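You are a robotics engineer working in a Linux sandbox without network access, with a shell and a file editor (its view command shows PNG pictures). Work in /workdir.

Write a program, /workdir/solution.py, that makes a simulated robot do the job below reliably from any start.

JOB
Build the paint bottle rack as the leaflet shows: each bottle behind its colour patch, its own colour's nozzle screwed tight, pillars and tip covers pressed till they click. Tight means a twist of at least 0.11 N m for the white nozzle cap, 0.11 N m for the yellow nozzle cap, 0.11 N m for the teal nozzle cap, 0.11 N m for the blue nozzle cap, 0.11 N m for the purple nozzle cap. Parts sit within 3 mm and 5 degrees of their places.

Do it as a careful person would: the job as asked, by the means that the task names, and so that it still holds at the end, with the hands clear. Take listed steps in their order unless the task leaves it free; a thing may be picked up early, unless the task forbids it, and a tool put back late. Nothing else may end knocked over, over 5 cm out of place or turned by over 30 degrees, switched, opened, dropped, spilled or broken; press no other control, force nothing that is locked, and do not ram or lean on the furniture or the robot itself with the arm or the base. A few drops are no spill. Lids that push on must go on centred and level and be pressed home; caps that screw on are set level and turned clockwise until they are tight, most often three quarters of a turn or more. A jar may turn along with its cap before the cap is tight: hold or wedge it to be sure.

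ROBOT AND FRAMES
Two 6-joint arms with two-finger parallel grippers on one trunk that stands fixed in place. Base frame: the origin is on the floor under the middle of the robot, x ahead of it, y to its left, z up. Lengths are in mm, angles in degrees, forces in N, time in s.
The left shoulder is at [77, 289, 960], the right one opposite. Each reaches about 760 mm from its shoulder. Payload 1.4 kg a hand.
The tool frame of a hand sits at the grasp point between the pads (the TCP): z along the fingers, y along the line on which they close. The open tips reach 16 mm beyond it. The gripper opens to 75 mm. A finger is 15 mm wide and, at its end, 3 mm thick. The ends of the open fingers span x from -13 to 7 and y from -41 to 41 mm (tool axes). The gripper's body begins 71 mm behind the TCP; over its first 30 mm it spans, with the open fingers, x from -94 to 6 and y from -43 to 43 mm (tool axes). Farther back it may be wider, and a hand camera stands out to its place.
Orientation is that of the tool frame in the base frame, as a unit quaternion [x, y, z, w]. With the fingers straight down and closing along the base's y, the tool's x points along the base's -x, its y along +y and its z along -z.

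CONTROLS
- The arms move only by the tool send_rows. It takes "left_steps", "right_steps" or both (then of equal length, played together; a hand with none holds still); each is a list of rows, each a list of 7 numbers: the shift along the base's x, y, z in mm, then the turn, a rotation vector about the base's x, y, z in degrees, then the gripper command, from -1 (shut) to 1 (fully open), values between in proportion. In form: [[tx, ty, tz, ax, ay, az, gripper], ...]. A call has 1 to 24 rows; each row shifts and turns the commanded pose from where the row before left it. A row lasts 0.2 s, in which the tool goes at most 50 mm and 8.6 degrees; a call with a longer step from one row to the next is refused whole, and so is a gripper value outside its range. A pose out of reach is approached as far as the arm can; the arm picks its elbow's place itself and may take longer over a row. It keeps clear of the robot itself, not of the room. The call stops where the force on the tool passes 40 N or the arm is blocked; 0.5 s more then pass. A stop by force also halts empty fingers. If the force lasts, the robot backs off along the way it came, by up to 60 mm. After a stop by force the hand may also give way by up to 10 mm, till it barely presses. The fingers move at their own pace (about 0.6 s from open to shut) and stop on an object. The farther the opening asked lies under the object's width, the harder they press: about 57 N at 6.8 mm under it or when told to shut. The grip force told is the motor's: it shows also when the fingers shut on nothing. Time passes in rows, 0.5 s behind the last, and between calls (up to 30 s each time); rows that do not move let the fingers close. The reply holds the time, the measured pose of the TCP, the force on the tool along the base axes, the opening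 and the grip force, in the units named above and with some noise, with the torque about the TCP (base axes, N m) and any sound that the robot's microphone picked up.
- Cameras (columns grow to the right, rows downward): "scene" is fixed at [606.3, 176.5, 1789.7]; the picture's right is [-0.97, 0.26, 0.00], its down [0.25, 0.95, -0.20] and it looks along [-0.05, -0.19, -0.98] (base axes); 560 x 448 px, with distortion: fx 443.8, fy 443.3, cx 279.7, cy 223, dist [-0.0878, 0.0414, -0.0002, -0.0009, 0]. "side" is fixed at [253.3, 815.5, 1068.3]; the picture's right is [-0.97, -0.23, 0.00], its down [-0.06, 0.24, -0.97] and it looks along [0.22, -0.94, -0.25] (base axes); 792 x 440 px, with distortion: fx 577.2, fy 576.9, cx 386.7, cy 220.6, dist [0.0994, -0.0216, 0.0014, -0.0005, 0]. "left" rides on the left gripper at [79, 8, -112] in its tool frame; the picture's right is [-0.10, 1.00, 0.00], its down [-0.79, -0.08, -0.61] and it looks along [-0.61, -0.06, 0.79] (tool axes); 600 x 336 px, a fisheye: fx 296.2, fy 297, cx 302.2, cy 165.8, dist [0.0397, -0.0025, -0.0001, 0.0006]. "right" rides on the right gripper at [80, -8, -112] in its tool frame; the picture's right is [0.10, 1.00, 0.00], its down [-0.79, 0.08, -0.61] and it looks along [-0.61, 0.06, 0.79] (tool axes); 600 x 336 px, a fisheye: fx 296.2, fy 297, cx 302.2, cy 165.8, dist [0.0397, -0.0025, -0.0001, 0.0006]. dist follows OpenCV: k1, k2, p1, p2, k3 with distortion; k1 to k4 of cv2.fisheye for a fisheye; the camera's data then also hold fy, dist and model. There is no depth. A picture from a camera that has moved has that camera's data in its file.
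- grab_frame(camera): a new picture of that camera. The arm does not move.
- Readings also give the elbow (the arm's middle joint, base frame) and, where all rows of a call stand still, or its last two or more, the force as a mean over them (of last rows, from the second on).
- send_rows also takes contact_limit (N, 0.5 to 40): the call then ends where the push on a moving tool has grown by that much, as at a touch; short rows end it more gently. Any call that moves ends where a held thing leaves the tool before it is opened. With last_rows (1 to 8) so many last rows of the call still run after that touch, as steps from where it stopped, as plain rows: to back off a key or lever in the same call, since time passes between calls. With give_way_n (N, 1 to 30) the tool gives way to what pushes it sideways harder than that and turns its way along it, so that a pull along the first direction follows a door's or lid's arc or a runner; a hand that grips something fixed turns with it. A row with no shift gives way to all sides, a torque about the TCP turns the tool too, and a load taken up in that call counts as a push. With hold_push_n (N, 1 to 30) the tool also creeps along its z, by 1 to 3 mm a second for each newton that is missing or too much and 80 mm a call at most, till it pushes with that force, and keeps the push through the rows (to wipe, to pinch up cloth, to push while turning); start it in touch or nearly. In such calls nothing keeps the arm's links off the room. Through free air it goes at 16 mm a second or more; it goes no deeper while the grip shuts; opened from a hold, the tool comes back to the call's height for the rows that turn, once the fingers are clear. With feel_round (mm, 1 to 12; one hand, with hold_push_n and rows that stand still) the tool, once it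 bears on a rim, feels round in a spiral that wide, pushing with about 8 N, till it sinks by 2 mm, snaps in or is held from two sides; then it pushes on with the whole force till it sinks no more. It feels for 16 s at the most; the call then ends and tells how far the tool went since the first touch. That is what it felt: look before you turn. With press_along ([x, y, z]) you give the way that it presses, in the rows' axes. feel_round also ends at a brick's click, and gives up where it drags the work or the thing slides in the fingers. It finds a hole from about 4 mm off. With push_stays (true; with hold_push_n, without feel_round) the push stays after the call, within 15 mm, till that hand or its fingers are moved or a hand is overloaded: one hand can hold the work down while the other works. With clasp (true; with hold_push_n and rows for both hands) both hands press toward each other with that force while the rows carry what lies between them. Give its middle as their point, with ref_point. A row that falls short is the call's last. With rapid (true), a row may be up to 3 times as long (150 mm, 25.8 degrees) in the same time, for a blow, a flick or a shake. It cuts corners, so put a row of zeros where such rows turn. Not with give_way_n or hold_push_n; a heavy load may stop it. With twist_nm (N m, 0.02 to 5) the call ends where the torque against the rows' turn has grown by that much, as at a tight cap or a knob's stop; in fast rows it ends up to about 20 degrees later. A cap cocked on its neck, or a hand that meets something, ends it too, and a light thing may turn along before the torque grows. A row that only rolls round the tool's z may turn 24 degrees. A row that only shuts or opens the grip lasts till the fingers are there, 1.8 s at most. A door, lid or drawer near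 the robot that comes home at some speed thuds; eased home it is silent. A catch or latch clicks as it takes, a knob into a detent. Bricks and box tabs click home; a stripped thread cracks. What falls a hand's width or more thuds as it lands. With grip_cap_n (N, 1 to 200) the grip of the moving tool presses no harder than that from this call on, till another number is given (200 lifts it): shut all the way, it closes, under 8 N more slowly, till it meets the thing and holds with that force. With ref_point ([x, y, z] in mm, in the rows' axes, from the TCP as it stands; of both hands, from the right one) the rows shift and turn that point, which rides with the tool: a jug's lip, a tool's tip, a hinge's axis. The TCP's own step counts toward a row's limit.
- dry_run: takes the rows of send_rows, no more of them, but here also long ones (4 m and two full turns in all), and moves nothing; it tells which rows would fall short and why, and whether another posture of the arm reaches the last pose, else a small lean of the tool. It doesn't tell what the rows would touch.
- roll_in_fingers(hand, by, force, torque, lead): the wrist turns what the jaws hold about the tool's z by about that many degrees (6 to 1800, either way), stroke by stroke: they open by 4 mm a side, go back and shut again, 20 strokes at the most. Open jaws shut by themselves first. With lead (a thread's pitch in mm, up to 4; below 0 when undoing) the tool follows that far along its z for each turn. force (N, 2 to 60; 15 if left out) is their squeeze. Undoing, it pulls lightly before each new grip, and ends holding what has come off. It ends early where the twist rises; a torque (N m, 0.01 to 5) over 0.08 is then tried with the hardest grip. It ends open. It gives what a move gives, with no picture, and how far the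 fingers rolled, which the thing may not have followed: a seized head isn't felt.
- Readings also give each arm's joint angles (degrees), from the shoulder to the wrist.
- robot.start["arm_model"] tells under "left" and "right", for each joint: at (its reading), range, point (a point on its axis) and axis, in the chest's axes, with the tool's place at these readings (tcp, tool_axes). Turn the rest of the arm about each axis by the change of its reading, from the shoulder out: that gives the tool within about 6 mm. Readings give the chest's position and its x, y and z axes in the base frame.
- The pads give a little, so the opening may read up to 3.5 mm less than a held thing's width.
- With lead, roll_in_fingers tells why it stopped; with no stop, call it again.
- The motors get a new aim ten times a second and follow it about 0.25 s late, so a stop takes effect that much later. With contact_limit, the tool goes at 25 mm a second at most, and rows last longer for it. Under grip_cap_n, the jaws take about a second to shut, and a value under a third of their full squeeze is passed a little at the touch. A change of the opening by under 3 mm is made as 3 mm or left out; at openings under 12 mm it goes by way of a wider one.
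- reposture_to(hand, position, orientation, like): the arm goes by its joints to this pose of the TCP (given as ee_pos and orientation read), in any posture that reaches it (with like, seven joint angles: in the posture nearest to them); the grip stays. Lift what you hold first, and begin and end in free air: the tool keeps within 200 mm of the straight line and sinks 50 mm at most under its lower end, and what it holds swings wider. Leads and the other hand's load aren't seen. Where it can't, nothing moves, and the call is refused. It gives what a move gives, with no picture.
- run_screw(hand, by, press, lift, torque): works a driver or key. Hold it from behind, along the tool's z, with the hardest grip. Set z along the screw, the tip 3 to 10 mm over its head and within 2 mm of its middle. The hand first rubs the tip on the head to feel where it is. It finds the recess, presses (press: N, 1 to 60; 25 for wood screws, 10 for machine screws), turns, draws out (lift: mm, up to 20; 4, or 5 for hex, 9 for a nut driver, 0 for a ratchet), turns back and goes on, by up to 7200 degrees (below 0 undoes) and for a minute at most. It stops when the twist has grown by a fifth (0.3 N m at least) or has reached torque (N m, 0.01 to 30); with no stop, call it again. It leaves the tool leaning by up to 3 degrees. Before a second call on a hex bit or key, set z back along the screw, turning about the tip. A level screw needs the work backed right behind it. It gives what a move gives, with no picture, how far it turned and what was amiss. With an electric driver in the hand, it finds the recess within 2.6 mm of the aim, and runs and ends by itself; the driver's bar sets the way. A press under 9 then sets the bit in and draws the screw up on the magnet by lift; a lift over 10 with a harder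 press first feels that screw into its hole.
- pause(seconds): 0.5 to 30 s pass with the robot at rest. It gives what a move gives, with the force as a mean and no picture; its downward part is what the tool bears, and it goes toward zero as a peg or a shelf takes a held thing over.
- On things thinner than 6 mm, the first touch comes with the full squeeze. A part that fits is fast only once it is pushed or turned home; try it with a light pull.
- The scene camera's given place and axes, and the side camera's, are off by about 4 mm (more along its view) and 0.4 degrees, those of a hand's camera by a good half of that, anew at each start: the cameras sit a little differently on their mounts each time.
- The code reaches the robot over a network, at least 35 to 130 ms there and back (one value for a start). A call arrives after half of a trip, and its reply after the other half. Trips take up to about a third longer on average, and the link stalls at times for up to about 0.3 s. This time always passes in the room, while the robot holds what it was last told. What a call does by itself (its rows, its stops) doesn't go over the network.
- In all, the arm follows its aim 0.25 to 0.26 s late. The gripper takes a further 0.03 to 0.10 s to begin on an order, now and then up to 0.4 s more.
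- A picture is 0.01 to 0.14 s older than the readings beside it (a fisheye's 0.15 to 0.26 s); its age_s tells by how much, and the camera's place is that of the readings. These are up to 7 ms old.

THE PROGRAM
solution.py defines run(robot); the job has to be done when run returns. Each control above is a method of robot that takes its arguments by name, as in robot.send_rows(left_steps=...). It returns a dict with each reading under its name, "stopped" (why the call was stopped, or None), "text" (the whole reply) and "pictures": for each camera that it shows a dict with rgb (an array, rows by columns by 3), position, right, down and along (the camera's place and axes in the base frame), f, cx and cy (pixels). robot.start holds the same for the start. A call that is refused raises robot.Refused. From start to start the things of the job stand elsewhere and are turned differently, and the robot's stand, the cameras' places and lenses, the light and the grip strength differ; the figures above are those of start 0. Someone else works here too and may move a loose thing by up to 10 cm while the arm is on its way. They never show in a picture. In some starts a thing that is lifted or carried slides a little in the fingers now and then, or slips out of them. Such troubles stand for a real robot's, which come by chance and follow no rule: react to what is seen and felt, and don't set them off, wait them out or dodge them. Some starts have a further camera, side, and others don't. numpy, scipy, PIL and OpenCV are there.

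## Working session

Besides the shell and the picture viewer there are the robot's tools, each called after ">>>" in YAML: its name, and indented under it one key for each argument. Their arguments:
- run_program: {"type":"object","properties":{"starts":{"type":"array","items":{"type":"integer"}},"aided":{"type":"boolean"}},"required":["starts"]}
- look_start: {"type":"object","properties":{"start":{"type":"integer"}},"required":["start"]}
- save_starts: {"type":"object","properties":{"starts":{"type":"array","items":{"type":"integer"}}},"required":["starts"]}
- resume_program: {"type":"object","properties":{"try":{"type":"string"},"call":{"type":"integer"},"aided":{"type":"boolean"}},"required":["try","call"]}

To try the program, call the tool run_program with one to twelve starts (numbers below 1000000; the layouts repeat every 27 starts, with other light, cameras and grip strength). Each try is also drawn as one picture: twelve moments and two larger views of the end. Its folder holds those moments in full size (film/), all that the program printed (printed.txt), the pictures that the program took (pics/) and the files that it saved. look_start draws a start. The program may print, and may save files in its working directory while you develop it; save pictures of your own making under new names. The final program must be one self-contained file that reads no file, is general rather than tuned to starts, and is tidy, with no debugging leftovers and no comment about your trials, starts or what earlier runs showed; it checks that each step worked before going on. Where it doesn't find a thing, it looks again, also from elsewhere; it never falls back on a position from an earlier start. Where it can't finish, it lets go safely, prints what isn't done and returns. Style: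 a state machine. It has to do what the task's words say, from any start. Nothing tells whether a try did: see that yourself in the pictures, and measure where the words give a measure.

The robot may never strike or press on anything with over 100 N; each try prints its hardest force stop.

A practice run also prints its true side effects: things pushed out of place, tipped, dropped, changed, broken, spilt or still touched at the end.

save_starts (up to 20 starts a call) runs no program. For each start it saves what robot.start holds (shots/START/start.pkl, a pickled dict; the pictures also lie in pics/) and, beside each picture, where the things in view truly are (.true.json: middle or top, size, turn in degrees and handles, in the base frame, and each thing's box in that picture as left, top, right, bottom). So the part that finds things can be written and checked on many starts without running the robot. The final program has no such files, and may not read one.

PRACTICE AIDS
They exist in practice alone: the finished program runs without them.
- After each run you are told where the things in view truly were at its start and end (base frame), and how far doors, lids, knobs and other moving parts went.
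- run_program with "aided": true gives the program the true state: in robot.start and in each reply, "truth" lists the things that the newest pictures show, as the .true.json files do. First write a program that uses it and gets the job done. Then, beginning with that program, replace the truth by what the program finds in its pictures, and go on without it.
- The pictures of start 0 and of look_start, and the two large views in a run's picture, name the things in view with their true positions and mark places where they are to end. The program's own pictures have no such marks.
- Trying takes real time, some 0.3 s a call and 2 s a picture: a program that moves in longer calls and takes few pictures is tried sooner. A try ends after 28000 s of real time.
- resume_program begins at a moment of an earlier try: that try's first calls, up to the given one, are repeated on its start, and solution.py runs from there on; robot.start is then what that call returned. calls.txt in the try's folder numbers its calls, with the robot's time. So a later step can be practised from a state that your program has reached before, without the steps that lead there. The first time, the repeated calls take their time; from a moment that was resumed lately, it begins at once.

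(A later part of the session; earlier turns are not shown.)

>>> run_program:
  starts: [83,84,86,88,89,91,92,94,96,97,98,99]

```text
start 83: the program ran to its end; ended at 122 s after 95 calls; force stops 0; side effects: none; picture: runs/035_start83/film.png
truly, at the start (base frame, mm): rack deck middle [443.0, 11.0, 738.0], turned -91.0 degrees; white square bottle middle [447.0, 251.0, 774.0], turned 137.0 degrees; yellow square bottle middle [543.0, 232.0, 774.0], turned -84.0 degrees; teal square bottle middle [433.0, 356.0, 774.0], turned -102.0 degrees; blue square bottle middle [662.0, 313.0, 774.0], turned -86.0 degrees; purple square bottle middle [582.0, 308.0, 774.0], turned -149.0 degrees; rack pillar middle [524.0, 110.0, 747.0], turned -86.0 degrees; rack pillar middle [529.0, 48.0, 747.0], turned -73.0 degrees; rack pillar middle [532.0, -5.0, 729.0], turned 41.0 degrees; rack pillar middle [520.0, -88.0, 729.0], turned 102.0 degrees; white nozzle cap middle [547.0, -238.0, 735.0], turned 9.0 degrees; white tip cover middle [474.0, -209.0, 729.0], turned -56.0 degrees; yellow nozzle cap middle [525.0, -181.0, 735.0], turned 1.0 degrees; yellow tip cover middle [623.0, -203.0, 729.0], turned -58.0 degrees; teal nozzle cap middle [620.0, -334.0, 735.0], turned -130.0 degrees; teal tip cover middle [498.0, -258.0, 729.0], turned -88.0 degrees
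truly, at the end (base frame, mm): rack deck middle [443.0, 11.0, 738.0], turned -91.0 degrees; white square bottle middle [447.0, 251.0, 774.0], turned 137.0 degrees; yellow square bottle middle [543.0, 232.0, 774.0], turned -84.0 degrees; teal square bottle middle [433.0, 356.0, 774.0], turned -102.0 degrees; blue square bottle middle [662.0, 313.0, 774.0], turned -86.0 degrees; purple square bottle middle [582.0, 308.0, 774.0], turned -149.0 degrees; rack pillar middle [524.0, 110.0, 747.0], turned -86.0 degrees; rack pillar middle [529.0, 48.0, 747.0], turned -73.0 degrees; rack pillar middle [532.0, -5.0, 729.0], turned 41.0 degrees; rack pillar middle [520.0, -88.0, 729.0], turned 102.0 degrees; white nozzle cap middle [547.0, -238.0, 735.0], turned 9.0 degrees; white tip cover middle [474.0, -209.0, 729.0], turned -56.0 degrees; yellow nozzle cap middle [525.0, -181.0, 735.0], turned 1.0 degrees; yellow tip cover middle [623.0, -203.0, 729.0], turned -58.0 degrees; teal nozzle cap middle [620.0, -334.0, 735.0], turned -130.0 degrees; teal tip cover middle [498.0, -258.0, 729.0], turned -88.0 degrees

start 84: the program ran to its end; ended at 114 s after 97 calls; force stops 0; side effects: none; picture: runs/035_start84/film.png
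truly, at the start (base frame, mm): rack deck middle [334.0, 34.0, 738.0], turned -88.0 degrees; white square bottle middle [339.0, 258.0, 774.0], turned -84.0 degrees; yellow square bottle middle [438.0, 275.0, 774.0], turned 79.0 degrees; teal square bottle middle [332.0, 354.0, 774.0], turned -88.0 degrees; blue square bottle middle [597.0, 302.0, 774.0], turned -112.0 degrees; purple square bottle middle [473.0, 351.0, 774.0], turned -120.0 degrees; rack pillar middle [516.0, 242.0, 729.0], turned 18.0 degrees; rack pillar middle [422.0, 138.0, 729.0], turned 140.0 degrees; rack pillar middle [417.0, 28.0, 729.0], turned -107.0 degrees; rack pillar middle [437.0, -86.0, 729.0], turned -165.0 degrees; white nozzle cap middle [300.0, -220.0, 735.0], turned 176.0 degrees; white tip cover middle [561.0, -229.0, 729.0], turned -58.0 degrees; yellow nozzle cap middle [362.0, -198.0, 735.0], turned 180.0 degrees; yellow tip cover middle [574.0, -324.0, 729.0], turned -113.0 degrees; teal nozzle cap middle [435.0, -143.0, 735.0], turned -13.0 degrees; teal tip cover middle [369.0, -274.0, 729.0], turned -122.0 degrees
truly, at the end (base frame, mm): rack deck middle [334.0, 34.0, 738.0], turned -88.0 degrees; white square bottle middle [339.0, 258.0, 774.0], turned -84.0 degrees; yellow square bottle middle [438.0, 275.0, 774.0], turned 79.0 degrees; teal square bottle middle [332.0, 354.0, 774.0], turned -88.0 degrees; blue square bottle middle [597.0, 302.0, 774.0], turned -112.0 degrees; purple square bottle middle [473.0, 351.0, 774.0], turned -120.0 degrees; rack pillar middle [516.0, 242.0, 729.0], turned 18.0 degrees; rack pillar middle [422.0, 138.0, 729.0], turned 140.0 degrees; rack pillar middle [417.0, 28.0, 729.0], turned -107.0 degrees; rack pillar middle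 [437.0, -86.0, 729.0], turned -165.0 degrees; white nozzle cap middle [300.0, -220.0, 735.0], turned 176.0 degrees; white tip cover middle [561.0, -229.0, 729.0], turned -58.0 degrees; yellow nozzle cap middle [362.0, -198.0, 735.0], turned 180.0 degrees; yellow tip cover middle [574.0, -324.0, 729.0], turned -113.0 degrees; teal nozzle cap middle [435.0, -143.0, 735.0], turned -13.0 degrees; teal tip cover middle [369.0, -274.0, 729.0], turned -122.0 degrees

start 86: the program ran to its end; ended at 115 s after 95 calls; force stops 0; side effects: none; picture: runs/035_start86/film.png
truly, at the start (base frame, mm): rack deck middle [298.0, 8.0, 738.0], turned -90.0 degrees; white square bottle middle [273.0, 245.0, 774.0], turned -90.0 degrees; yellow square bottle middle [370.0, 282.0, 774.0], turned -127.0 degrees; teal square bottle middle [274.0, 328.0, 774.0], turned 122.0 degrees; blue square bottle middle [475.0, 240.0, 774.0], turned -92.0 degrees; purple square bottle middle [443.0, 322.0, 774.0], turned -75.0 degrees; rack pillar middle [404.0, 196.0, 747.0], turned -113.0 degrees; rack pillar middle [377.0, 65.0, 729.0], turned -59.0 degrees; rack pillar middle [367.0, -62.0, 729.0], turned -82.0 degrees; rack pillar middle [384.0, -169.0, 729.0], turned -30.0 degrees; white nozzle cap middle [452.0, -328.0, 735.0], turned 105.0 degrees; white tip cover middle [363.0, -238.0, 729.0], turned -110.0 degrees; yellow nozzle cap middle [718.0, -198.0, 735.0], turned -117.0 degrees; yellow tip cover middle [491.0, -263.0, 729.0], turned -66.0 degrees; teal nozzle cap middle [555.0, -300.0, 735.0], turned -166.0 degrees; teal tip cover middle [369.0, -325.0, 729.0], turned -108.0 degrees
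truly, at the end (base frame, mm): rack deck middle [298.0, 8.0, 738.0], turned -90.0 degrees; white square bottle middle [273.0, 245.0, 774.0], turned -90.0 degrees; yellow square bottle middle [370.0, 282.0, 774.0], turned -127.0 degrees; teal square bottle middle [274.0, 328.0, 774.0], turned 122.0 degrees; blue square bottle middle [475.0, 240.0, 774.0], turned -92.0 degrees; purple square bottle middle [443.0, 322.0, 774.0], turned -75.0 degrees; rack pillar middle [404.0, 196.0, 747.0], turned -113.0 degrees; rack pillar middle [377.0, 65.0, 729.0], turned -59.0 degrees; rack pillar middle [367.0, -62.0, 729.0], turned -82.0 degrees; rack pillar middle [384.0, -169.0, 729.0], turned -30.0 degrees; white nozzle cap middle [452.0, -328.0, 735.0], turned 105.0 degrees; white tip cover middle [363.0, -238.0, 729.0], turned -110.0 degrees; yellow nozzle cap middle [718.0, -198.0, 735.0], turned -117.0 degrees; yellow tip cover middle [491.0, -263.0, 729.0], turned -66.0 degrees; teal nozzle cap middle [555.0, -300.0, 735.0], turned -166.0 degrees; teal tip cover middle [369.0, -325.0, 729.0], turned -108.0 degrees

start 88: the program ran to its end; ended at 122 s after 95 calls; force stops 0; side effects: none; picture: runs/035_start88/film.png
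truly, at the start (base frame, mm): rack deck middle [387.0, -56.0, 738.0], turned -85.0 degrees; white square bottle middle [417.0, 189.0, 774.0], turned 173.0 degrees; yellow square bottle middle [482.0, 184.0, 774.0], turned -101.0 degrees; teal square bottle middle [415.0, 267.0, 774.0], turned -87.0 degrees; blue square bottle middle [605.0, 242.0, 774.0], turned -102.0 degrees; purple square bottle middle [475.0, 247.0, 774.0], turned -89.0 degrees; rack pillar middle [486.0, 125.0, 747.0], turned -118.0 degrees; rack pillar middle [478.0, 12.0, 729.0], turned 167.0 degrees; rack pillar middle [486.0, -70.0, 729.0], turned -53.0 degrees; rack pillar middle [471.0, -150.0, 747.0], turned -102.0 degrees; white nozzle cap middle [473.0, -379.0, 735.0], turned 56.0 degrees; white tip cover middle [476.0, -297.0, 729.0], turned -92.0 degrees; yellow nozzle cap middle [738.0, -337.0, 735.0], turned -26.0 degrees; yellow tip cover middle [611.0, -283.0, 729.0], turned -83.0 degrees; teal nozzle cap middle [347.0, -390.0, 735.0], turned -4.0 degrees; teal tip cover middle [438.0, -285.0, 729.0], turned -109.0 degrees
truly, at the end (base frame, mm): rack deck middle [387.0, -56.0, 738.0], turned -85.0 degrees; white square bottle middle [417.0, 189.0, 774.0], turned 173.0 degrees; yellow square bottle middle [482.0, 184.0, 774.0], turned -101.0 degrees; teal square bottle middle [415.0, 267.0, 774.0], turned -87.0 degrees; blue square bottle middle [605.0, 242.0, 774.0], turned -102.0 degrees; purple square bottle middle [475.0, 247.0, 774.0], turned -89.0 degrees; rack pillar middle [486.0, 125.0, 747.0], turned -118.0 degrees; rack pillar middle [478.0, 12.0, 729.0], turned 167.0 degrees; rack pillar middle [486.0, -70.0, 729.0], turned -53.0 degrees; rack pillar middle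 [471.0, -150.0, 747.0], turned -102.0 degrees; white nozzle cap middle [473.0, -379.0, 735.0], turned 56.0 degrees; white tip cover middle [476.0, -297.0, 729.0], turned -92.0 degrees; yellow nozzle cap middle [738.0, -337.0, 735.0], turned -26.0 degrees; yellow tip cover middle [611.0, -283.0, 729.0], turned -83.0 degrees; teal nozzle cap middle [347.0, -390.0, 735.0], turned -4.0 degrees; teal tip cover middle [438.0, -285.0, 729.0], turned -109.0 degrees

start 89: the program ran to its end; ended at 117 s after 95 calls; force stops 0; side effects: none; picture: runs/035_start89/film.png
truly, at the start (base frame, mm): rack deck middle [385.0, -58.0, 738.0], turned -96.0 degrees; white square bottle middle [370.0, 156.0, 774.0], turned -87.0 degrees; yellow square bottle middle [491.0, 130.0, 774.0], turned -114.0 degrees; teal square bottle middle [404.0, 248.0, 774.0], turned -78.0 degrees; blue square bottle middle [626.0, 212.0, 774.0], turned -74.0 degrees; purple square bottle middle [537.0, 215.0, 774.0], turned -100.0 degrees; rack pillar middle [495.0, 72.0, 747.0], turned -72.0 degrees; rack pillar middle [504.0, 7.0, 729.0], turned 88.0 degrees; rack pillar middle [483.0, -61.0, 729.0], turned 11.0 degrees; rack pillar middle [476.0, -227.0, 729.0], turned -81.0 degrees; white nozzle cap middle [430.0, -312.0, 735.0], turned -61.0 degrees; white tip cover middle [546.0, -334.0, 729.0], turned -106.0 degrees; yellow nozzle cap middle [687.0, -406.0, 735.0], turned 41.0 degrees; yellow tip cover middle [588.0, -372.0, 727.0], turned 109.0 degrees; teal nozzle cap middle [625.0, -423.0, 735.0], turned 102.0 degrees; teal tip cover middle [356.0, -303.0, 729.0], turned -57.0 degrees
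truly, at the end (base frame, mm): rack deck middle [385.0, -58.0, 738.0], turned -96.0 degrees; white square bottle middle [370.0, 156.0, 774.0], turned -87.0 degrees; yellow square bottle middle [491.0, 130.0, 774.0], turned -114.0 degrees; teal square bottle middle [404.0, 248.0, 774.0], turned -78.0 degrees; blue square bottle middle [626.0, 212.0, 774.0], turned -74.0 degrees; purple square bottle middle [537.0, 215.0, 774.0], turned -100.0 degrees; rack pillar middle [495.0, 72.0, 747.0], turned -72.0 degrees; rack pillar middle [504.0, 7.0, 729.0], turned 88.0 degrees; rack pillar middle [483.0, -61.0, 729.0], turned 11.0 degrees; rack pillar middle [476.0, -227.0, 729.0], turned -81.0 degrees; white nozzle cap middle [430.0, -312.0, 735.0], turned -61.0 degrees; white tip cover middle [546.0, -334.0, 729.0], turned -106.0 degrees; yellow nozzle cap middle [687.0, -406.0, 735.0], turned 41.0 degrees; yellow tip cover middle [588.0, -372.0, 727.0], turned 109.0 degrees; teal nozzle cap middle [625.0, -423.0, 735.0], turned 102.0 degrees; teal tip cover middle [356.0, -303.0, 729.0], turned -57.0 degrees

start 91: the program ran to its end; ended at 123 s after 98 calls; force stops 0; side effects: none; picture: runs/035_start91/film.png
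truly, at the start (base frame, mm): rack deck middle [450.0, 70.0, 738.0], turned -90.0 degrees; white square bottle middle [422.0, 290.0, 774.0], turned -104.0 degrees; yellow square bottle middle [524.0, 304.0, 774.0], turned -97.0 degrees; teal square bottle middle [444.0, 371.0, 774.0], turned -83.0 degrees; blue square bottle middle [702.0, 338.0, 774.0], turned -83.0 degrees; purple square bottle middle [512.0, 401.0, 774.0], turned -105.0 degrees; rack pillar middle [540.0, 238.0, 729.0], turned -73.0 degrees; rack pillar middle [533.0, 164.0, 729.0], turned 128.0 degrees; rack pillar middle [532.0, 56.0, 747.0], turned -102.0 degrees; rack pillar middle [541.0, -36.0, 729.0], turned 80.0 degrees; white nozzle cap middle [747.0, -222.0, 735.0], turned 178.0 degrees; white tip cover middle [692.0, -226.0, 729.0], turned -121.0 degrees; yellow nozzle cap middle [474.0, -282.0, 735.0], turned -170.0 degrees; yellow tip cover middle [611.0, -278.0, 729.0], turned -74.0 degrees; teal nozzle cap middle [541.0, -151.0, 735.0], turned -179.0 degrees; teal tip cover middle [610.0, -197.0, 729.0], turned -93.0 degrees
truly, at the end (base frame, mm): rack deck middle [450.0, 70.0, 738.0], turned -90.0 degrees; white square bottle middle [422.0, 290.0, 774.0], turned -104.0 degrees; yellow square bottle middle [524.0, 304.0, 774.0], turned -97.0 degrees; teal square bottle middle [444.0, 371.0, 774.0], turned -83.0 degrees; blue square bottle middle [702.0, 338.0, 774.0], turned -83.0 degrees; purple square bottle middle [512.0, 401.0, 774.0], turned -105.0 degrees; rack pillar middle [540.0, 238.0, 729.0], turned -73.0 degrees; rack pillar middle [533.0, 164.0, 729.0], turned 128.0 degrees; rack pillar middle [532.0, 56.0, 747.0], turned -102.0 degrees; rack pillar middle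 [541.0, -36.0, 729.0], turned 80.0 degrees; white nozzle cap middle [747.0, -222.0, 735.0], turned 178.0 degrees; white tip cover middle [692.0, -226.0, 729.0], turned -121.0 degrees; yellow nozzle cap middle [474.0, -282.0, 735.0], turned -170.0 degrees; yellow tip cover middle [611.0, -278.0, 729.0], turned -74.0 degrees; teal nozzle cap middle [541.0, -151.0, 735.0], turned -179.0 degrees; teal tip cover middle [610.0, -197.0, 729.0], turned -93.0 degrees

start 92: the program ran to its end; ended at 141 s after 110 calls; force stops 0; side effects: none; picture: runs/035_start92/film.png
truly, at the start (base frame, mm): rack deck middle [450.0, -80.0, 738.0], turned -90.0 degrees; white square bottle middle [527.0, 93.0, 774.0], turned -102.0 degrees; yellow square bottle middle [426.0, 141.0, 774.0], turned -123.0 degrees; teal square bottle middle [440.0, 213.0, 774.0], turned 43.0 degrees; blue square bottle middle [728.0, 167.0, 774.0], turned 84.0 degrees; purple square bottle middle [558.0, 168.0, 774.0], turned -62.0 degrees; rack pillar middle [530.0, 29.0, 729.0], turned 19.0 degrees; rack pillar middle [535.0, -89.0, 747.0], turned -90.0 degrees; rack pillar middle [545.0, -131.0, 747.0], turned -92.0 degrees; rack pillar middle [529.0, -189.0, 729.0], turned 31.0 degrees; white nozzle cap middle [434.0, -418.0, 735.0], turned 159.0 degrees; white tip cover middle [505.0, -327.0, 729.0], turned -114.0 degrees; yellow nozzle cap middle [639.0, -309.0, 735.0], turned -127.0 degrees; yellow tip cover middle [620.0, -392.0, 727.0], turned -60.0 degrees; teal nozzle cap middle [703.0, -382.0, 735.0], turned -4.0 degrees; teal tip cover middle [467.0, -357.0, 727.0], turned 113.0 degrees
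truly, at the end (base frame, mm): rack deck middle [450.0, -80.0, 738.0], turned -90.0 degrees; white square bottle middle [527.0, 93.0, 774.0], turned -102.0 degrees; yellow square bottle middle [426.0, 141.0, 774.0], turned -123.0 degrees; teal square bottle middle [440.0, 213.0, 774.0], turned 43.0 degrees; blue square bottle middle [728.0, 167.0, 774.0], turned 84.0 degrees; purple square bottle middle [558.0, 168.0, 774.0], turned -62.0 degrees; rack pillar middle [530.0, 29.0, 729.0], turned 19.0 degrees; rack pillar middle [535.0, -89.0, 747.0], turned -90.0 degrees; rack pillar middle [545.0, -131.0, 747.0], turned -92.0 degrees; rack pillar middle [529.0, -189.0, 729.0], turned 31.0 degrees; white nozzle cap middle [434.0, -418.0, 735.0], turned 159.0 degrees; white tip cover middle [505.0, -327.0, 729.0], turned -114.0 degrees; yellow nozzle cap middle [639.0, -309.0, 735.0], turned -127.0 degrees; yellow tip cover middle [620.0, -392.0, 727.0], turned -60.0 degrees; teal nozzle cap middle [703.0, -382.0, 735.0], turned -4.0 degrees; teal tip cover middle [467.0, -357.0, 727.0], turned 113.0 degrees

start 94: the program ran to its end; ended at 112 s after 95 calls; force stops 0; side effects: none; picture: runs/035_start94/film.png
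truly, at the start (base frame, mm): rack deck middle [277.0, 62.0, 738.0], turned -90.0 degrees; white square bottle middle [375.0, 178.0, 774.0], turned -118.0 degrees; yellow square bottle middle [377.0, 249.0, 774.0], turned -82.0 degrees; teal square bottle middle [292.0, 301.0, 774.0], turned -129.0 degrees; blue square bottle middle [581.0, 241.0, 774.0], turned -134.0 degrees; purple square bottle middle [366.0, 319.0, 774.0], turned -58.0 degrees; rack pillar middle [355.0, 25.0, 729.0], turned -143.0 degrees; rack pillar middle [375.0, 91.0, 747.0], turned -88.0 degrees; rack pillar middle [358.0, -31.0, 747.0], turned -98.0 degrees; rack pillar middle [469.0, -218.0, 729.0], turned -26.0 degrees; white nozzle cap middle [357.0, -328.0, 735.0], turned 31.0 degrees; white tip cover middle [448.0, -271.0, 729.0], turned -94.0 degrees; yellow nozzle cap middle [384.0, -152.0, 735.0], turned 125.0 degrees; yellow tip cover middle [486.0, -306.0, 727.0], turned -53.0 degrees; teal nozzle cap middle [298.0, -159.0, 735.0], turned -80.0 degrees; teal tip cover middle [441.0, -312.0, 727.0], turned 81.0 degrees
truly, at the end (base frame, mm): rack deck middle [277.0, 62.0, 738.0], turned -90.0 degrees; white square bottle middle [375.0, 178.0, 774.0], turned -118.0 degrees; yellow square bottle middle [377.0, 249.0, 774.0], turned -82.0 degrees; teal square bottle middle [292.0, 301.0, 774.0], turned -129.0 degrees; blue square bottle middle [581.0, 241.0, 774.0], turned -134.0 degrees; purple square bottle middle [366.0, 319.0, 774.0], turned -58.0 degrees; rack pillar middle [355.0, 25.0, 729.0], turned -143.0 degrees; rack pillar middle [375.0, 91.0, 747.0], turned -88.0 degrees; rack pillar middle [358.0, -31.0, 747.0], turned -98.0 degrees; rack pillar middle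 [469.0, -218.0, 729.0], turned -26.0 degrees; white nozzle cap middle [357.0, -328.0, 735.0], turned 31.0 degrees; white tip cover middle [448.0, -271.0, 729.0], turned -94.0 degrees; yellow nozzle cap middle [384.0, -152.0, 735.0], turned 125.0 degrees; yellow tip cover middle [486.0, -306.0, 727.0], turned -53.0 degrees; teal nozzle cap middle [298.0, -159.0, 735.0], turned -80.0 degrees; teal tip cover middle [441.0, -312.0, 727.0], turned 81.0 degrees

start 96: the program ran to its end; ended at 115 s after 96 calls; force stops 0; side effects: none; picture: runs/035_start96/film.png
truly, at the start (base frame, mm): rack deck middle [340.0, 21.0, 738.0], turned -87.0 degrees; white square bottle middle [318.0, 238.0, 774.0], turned -95.0 degrees; yellow square bottle middle [400.0, 275.0, 774.0], turned -103.0 degrees; teal square bottle middle [336.0, 350.0, 774.0], turned -124.0 degrees; blue square bottle middle [554.0, 256.0, 774.0], turned -80.0 degrees; purple square bottle middle [508.0, 349.0, 774.0], turned -97.0 degrees; rack pillar middle [421.0, 132.0, 729.0], turned -55.0 degrees; rack pillar middle [437.0, 31.0, 729.0], turned 144.0 degrees; rack pillar middle [452.0, -92.0, 747.0], turned -91.0 degrees; rack pillar middle [578.0, -225.0, 729.0], turned 78.0 degrees; white nozzle cap middle [353.0, -197.0, 735.0], turned 66.0 degrees; white tip cover middle [515.0, -217.0, 727.0], turned 28.0 degrees; yellow nozzle cap middle [429.0, -225.0, 735.0], turned -103.0 degrees; yellow tip cover middle [537.0, -259.0, 729.0], turned -70.0 degrees; teal nozzle cap middle [687.0, -256.0, 735.0], turned 13.0 degrees; teal tip cover middle [485.0, -306.0, 729.0], turned -107.0 degrees
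truly, at the end (base frame, mm): rack deck middle [340.0, 21.0, 738.0], turned -87.0 degrees; white square bottle middle [318.0, 238.0, 774.0], turned -95.0 degrees; yellow square bottle middle [400.0, 275.0, 774.0], turned -103.0 degrees; teal square bottle middle [336.0, 350.0, 774.0], turned -124.0 degrees; blue square bottle middle [554.0, 256.0, 774.0], turned -80.0 degrees; purple square bottle middle [508.0, 349.0, 774.0], turned -97.0 degrees; rack pillar middle [421.0, 132.0, 729.0], turned -55.0 degrees; rack pillar middle [437.0, 31.0, 729.0], turned 144.0 degrees; rack pillar middle [452.0, -92.0, 747.0], turned -91.0 degrees; rack pillar middle [578.0, -225.0, 729.0], turned 78.0 degrees; white nozzle cap middle [353.0, -197.0, 735.0], turned 66.0 degrees; white tip cover middle [515.0, -217.0, 727.0], turned 28.0 degrees; yellow nozzle cap middle [429.0, -225.0, 735.0], turned -103.0 degrees; yellow tip cover middle [537.0, -259.0, 729.0], turned -70.0 degrees; teal nozzle cap middle [687.0, -256.0, 735.0], turned 13.0 degrees; teal tip cover middle [485.0, -306.0, 729.0], turned -107.0 degrees

start 97: the program ran to its end; ended at 121 s after 97 calls; force stops 0; side effects: none; picture: runs/035_start97/film.png
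truly, at the start (base frame, mm): rack deck middle [384.0, 42.0, 738.0], turned -92.0 degrees; white square bottle middle [378.0, 319.0, 774.0], turned -87.0 degrees; yellow square bottle middle [466.0, 294.0, 774.0], turned -105.0 degrees; teal square bottle middle [410.0, 401.0, 774.0], turned -98.0 degrees; blue square bottle middle [581.0, 295.0, 774.0], turned -63.0 degrees; purple square bottle middle [562.0, 367.0, 774.0], turned -84.0 degrees; rack pillar middle [473.0, 236.0, 747.0], turned -69.0 degrees; rack pillar middle [472.0, 97.0, 729.0], turned -116.0 degrees; rack pillar middle [506.0, 16.0, 747.0], turned -88.0 degrees; rack pillar middle [610.0, -167.0, 729.0], turned 170.0 degrees; white nozzle cap middle [670.0, -248.0, 735.0], turned -117.0 degrees; white tip cover middle [444.0, -151.0, 729.0], turned -90.0 degrees; yellow nozzle cap middle [380.0, -270.0, 735.0], turned 176.0 degrees; yellow tip cover middle [619.0, -245.0, 727.0], turned -124.0 degrees; teal nozzle cap middle [462.0, -66.0, 735.0], turned -110.0 degrees; teal tip cover middle [347.0, -207.0, 729.0], turned -88.0 degrees
truly, at the end (base frame, mm): rack deck middle [384.0, 42.0, 738.0], turned -92.0 degrees; white square bottle middle [378.0, 319.0, 774.0], turned -87.0 degrees; yellow square bottle middle [466.0, 294.0, 774.0], turned -105.0 degrees; teal square bottle middle [410.0, 401.0, 774.0], turned -98.0 degrees; blue square bottle middle [581.0, 295.0, 774.0], turned -63.0 degrees; purple square bottle middle [562.0, 367.0, 774.0], turned -84.0 degrees; rack pillar middle [473.0, 236.0, 747.0], turned -69.0 degrees; rack pillar middle [472.0, 97.0, 729.0], turned -116.0 degrees; rack pillar middle [506.0, 16.0, 747.0], turned -88.0 degrees; rack pillar middle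 [610.0, -167.0, 729.0], turned 170.0 degrees; white nozzle cap middle [670.0, -248.0, 735.0], turned -117.0 degrees; white tip cover middle [444.0, -151.0, 729.0], turned -90.0 degrees; yellow nozzle cap middle [380.0, -270.0, 735.0], turned 176.0 degrees; yellow tip cover middle [619.0, -245.0, 727.0], turned -124.0 degrees; teal nozzle cap middle [462.0, -66.0, 735.0], turned -110.0 degrees; teal tip cover middle [347.0, -207.0, 729.0], turned -88.0 degrees

start 98: the program ran to its end; ended at 118 s after 97 calls; force stops 0; side effects: none; picture: runs/035_start98/film.png
truly, at the start (base frame, mm): rack deck middle [333.0, 43.0, 738.0], turned -94.0 degrees; white square bottle middle [321.0, 263.0, 774.0], turned -109.0 degrees; yellow square bottle middle [395.0, 261.0, 774.0], turned -84.0 degrees; teal square bottle middle [341.0, 331.0, 774.0], turned -78.0 degrees; blue square bottle middle [539.0, 321.0, 774.0], turned -144.0 degrees; purple square bottle middle [521.0, 249.0, 774.0], turned 124.0 degrees; rack pillar middle [431.0, 108.0, 729.0], turned -169.0 degrees; rack pillar middle [440.0, 8.0, 729.0], turned -2.0 degrees; rack pillar middle [412.0, -61.0, 747.0], turned -85.0 degrees; rack pillar middle [495.0, -203.0, 729.0], turned -30.0 degrees; white nozzle cap middle [477.0, -327.0, 735.0], turned -156.0 degrees; white tip cover middle [480.0, -280.0, 729.0], turned -116.0 degrees; yellow nozzle cap middle [739.0, -265.0, 735.0], turned 108.0 degrees; yellow tip cover middle [557.0, -300.0, 729.0], turned -65.0 degrees; teal nozzle cap middle [387.0, -231.0, 735.0], turned -141.0 degrees; teal tip cover middle [313.0, -176.0, 729.0], turned -114.0 degrees
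truly, at the end (base frame, mm): rack deck middle [333.0, 43.0, 738.0], turned -94.0 degrees; white square bottle middle [321.0, 263.0, 774.0], turned -109.0 degrees; yellow square bottle middle [395.0, 261.0, 774.0], turned -84.0 degrees; teal square bottle middle [341.0, 331.0, 774.0], turned -78.0 degrees; blue square bottle middle [539.0, 321.0, 774.0], turned -144.0 degrees; purple square bottle middle [521.0, 249.0, 774.0], turned 124.0 degrees; rack pillar middle [431.0, 108.0, 729.0], turned -169.0 degrees; rack pillar middle [440.0, 8.0, 729.0], turned -2.0 degrees; rack pillar middle [412.0, -61.0, 747.0], turned -85.0 degrees; rack pillar middle [495.0, -203.0, 729.0], turned -30.0 degrees; white nozzle cap middle [477.0, -327.0, 735.0], turned -156.0 degrees; white tip cover middle [480.0, -280.0, 729.0], turned -116.0 degrees; yellow nozzle cap middle [739.0, -265.0, 735.0], turned 108.0 degrees; yellow tip cover middle [557.0, -300.0, 729.0], turned -65.0 degrees; teal nozzle cap middle [387.0, -231.0, 735.0], turned -141.0 degrees; teal tip cover middle [313.0, -176.0, 729.0], turned -114.0 degrees

start 99: the program ran to its end; ended at 116 s after 95 calls; force stops 0; side effects: none; picture: runs/035_start99/film.png
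truly, at the start (base frame, mm): rack deck middle [282.0, -26.0, 738.0], turned -91.0 degrees; white square bottle middle [266.0, 197.0, 774.0], turned -70.0 degrees; yellow square bottle middle [357.0, 225.0, 774.0], turned 145.0 degrees; teal square bottle middle [258.0, 294.0, 774.0], turned -92.0 degrees; blue square bottle middle [450.0, 263.0, 774.0], turned -33.0 degrees; purple square bottle middle [376.0, 297.0, 774.0], turned -83.0 degrees; rack pillar middle [395.0, -2.0, 729.0], turned 11.0 degrees; rack pillar middle [385.0, 94.0, 729.0], turned -160.0 degrees; rack pillar middle [379.0, -113.0, 729.0], turned -132.0 degrees; rack pillar middle [372.0, -199.0, 729.0], turned 39.0 degrees; white nozzle cap middle [460.0, -273.0, 735.0], turned 77.0 degrees; white tip cover middle [510.0, -253.0, 729.0], turned -104.0 degrees; yellow nozzle cap middle [344.0, -272.0, 735.0], turned -92.0 degrees; yellow tip cover middle [471.0, -370.0, 727.0], turned 89.0 degrees; teal nozzle cap middle [613.0, -276.0, 735.0], turned 119.0 degrees; teal tip cover middle [442.0, -322.0, 729.0], turned -106.0 degrees
truly, at the end (base frame, mm): rack deck middle [282.0, -26.0, 738.0], turned -91.0 degrees; white square bottle middle [266.0, 197.0, 774.0], turned -70.0 degrees; yellow square bottle middle [357.0, 225.0, 774.0], turned 145.0 degrees; teal square bottle middle [258.0, 294.0, 774.0], turned -92.0 degrees; blue square bottle middle [450.0, 263.0, 774.0], turned -33.0 degrees; purple square bottle middle [376.0, 297.0, 774.0], turned -83.0 degrees; rack pillar middle [395.0, -2.0, 729.0], turned 11.0 degrees; rack pillar middle [385.0, 94.0, 729.0], turned -160.0 degrees; rack pillar middle [379.0, -113.0, 729.0], turned -132.0 degrees; rack pillar middle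 [372.0, -199.0, 729.0], turned 39.0 degrees; white nozzle cap middle [460.0, -273.0, 735.0], turned 77.0 degrees; white tip cover middle [510.0, -253.0, 729.0], turned -104.0 degrees; yellow nozzle cap middle [344.0, -272.0, 735.0], turned -92.0 degrees; yellow tip cover middle [471.0, -370.0, 727.0], turned 89.0 degrees; teal nozzle cap middle [613.0, -276.0, 735.0], turned 119.0 degrees; teal tip cover middle [442.0, -322.0, 729.0], turned -106.0 degrees
```

```bash
cd /workdir; ls; ls dev dev/src; wc -l dev/src/*; cat /tmp/dump.log | tail; ps aux | grep python | head; ls runs | tail -30
```

```text
dev
pics
runs
shots
solution.py
start0
dev:
__pycache__
a1.py
a2.py
a3.py
a4.py
a5.py
a6.py
a7.py
a8.py
b1.py
b2.py
b3.py
b4.py
b5.py
b6.py
b7.py
b8.py
ba.pkl
ba.py
bench.pkl
build.py
c1.py
c2.py
c3.py
c4.py
calib.pkl
cam.py
col.py
d1.py
d2.py
d3.pkl
d3.py
d4.py
d5.py
d6.py
d7.py
d8.py
dumpviews.py
e1.py
e2.py
e3.py
e4.py
ed.py
exp.py
exp2.py
explore.py
explore2.py
f1.py
f2.py
f3.py
f4.py
f5.py
f6.py
g1.py
g2.py
g3.py
g4.py
groups.pkl
h1.py
h2.py
h3.py
h4.py
h5.py
i1.py
i2.py
i3.py
i4.py
i5.py
i6.py
i7.py
i8.py
j1.py
j2.py
j3.py
j4.py
j5.py
j6.py
j7.py
j8.py
j9.py
joined.py
k1.py
k2.py
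k3.py
k4.py
k5.py
k6.py
kin.py
lay
lib.py
m.py
mkdev.py
montage.py
obs.pkl
old
rec.py
record.py
replay.py
s1.py
seg.sh
src
trace.py
v
views.pkl
vis.py
vm.py
vp.py
w1.py
w2.py
wrapper.py
x1.py

dev/src:
a_geometry.py
aa_belief.py
b_kinematics.py
c_arm.py
d_shapes.py
e_parts.py
f_sight.py
g_kinds.py
gg_table.py
h_plans.py
j_hands.py
k_fitting.py
m_job.py
   117 dev/src/a_geometry.py
    68 dev/src/aa_belief.py
   159 dev/src/b_kinematics.py
   218 dev/src/c_arm.py
    95 dev/src/d_shapes.py
   202 dev/src/e_parts.py
   237 dev/src/f_sight.py
    86 dev/src/g_kinds.py
   229 dev/src/gg_table.py
   304 dev/src/h_plans.py
   242 dev/src/j_hands.py
   186 dev/src/k_fitting.py
   175 dev/src/m_job.py
  2318 total
 2107    set_opening 42 -> 41.6 0.0N
 2107    stroke 99 False z 100.2 yaw 0.8
 2113    #223 seen 8 bas:93/102 [0.6 0.2 0.3] bbot:24/24 [-0.2  0.1 -0.2] bcap:58/79 [ 0.2 -0.1  0.1] 0.2s
 2113    line_up [ 0.8  0.8 -0.7  0.2  0.2  0.2]
 2115    set_opening 0 -> 29.6 19.8N
 2121    set_opening 42 -> 41.6 0.1N
 2121    stroke 99 False z 99.4 yaw 0.6
 2126    #224 seen 8 bas:97/102 [0.4 0.5 0.4] bbot:20/21 [0.  0.2 0.3] bcap:55/80 [ 0.3  0.3 -0.4] 0.2s
 2126    line_up [ 1.2  0.1 -0.5  0.2  0.2 -0.1]
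agent    11911  0.0  0.0   4320  2648 ?        S    12:11   0:00 grep python
031_start27
031_start31
031_start33
031_start36
031_start39
031_start41
031_start50
031_start53
032_start4
033_start55
033_start58
033_start60
033_start63
033_start66
033_start68
033_start77
033_start80
034_start80
035_start83
035_start84
035_start86
035_start88
035_start89
035_start91
035_start92
035_start94
035_start96
035_start97
035_start98
035_start99
```

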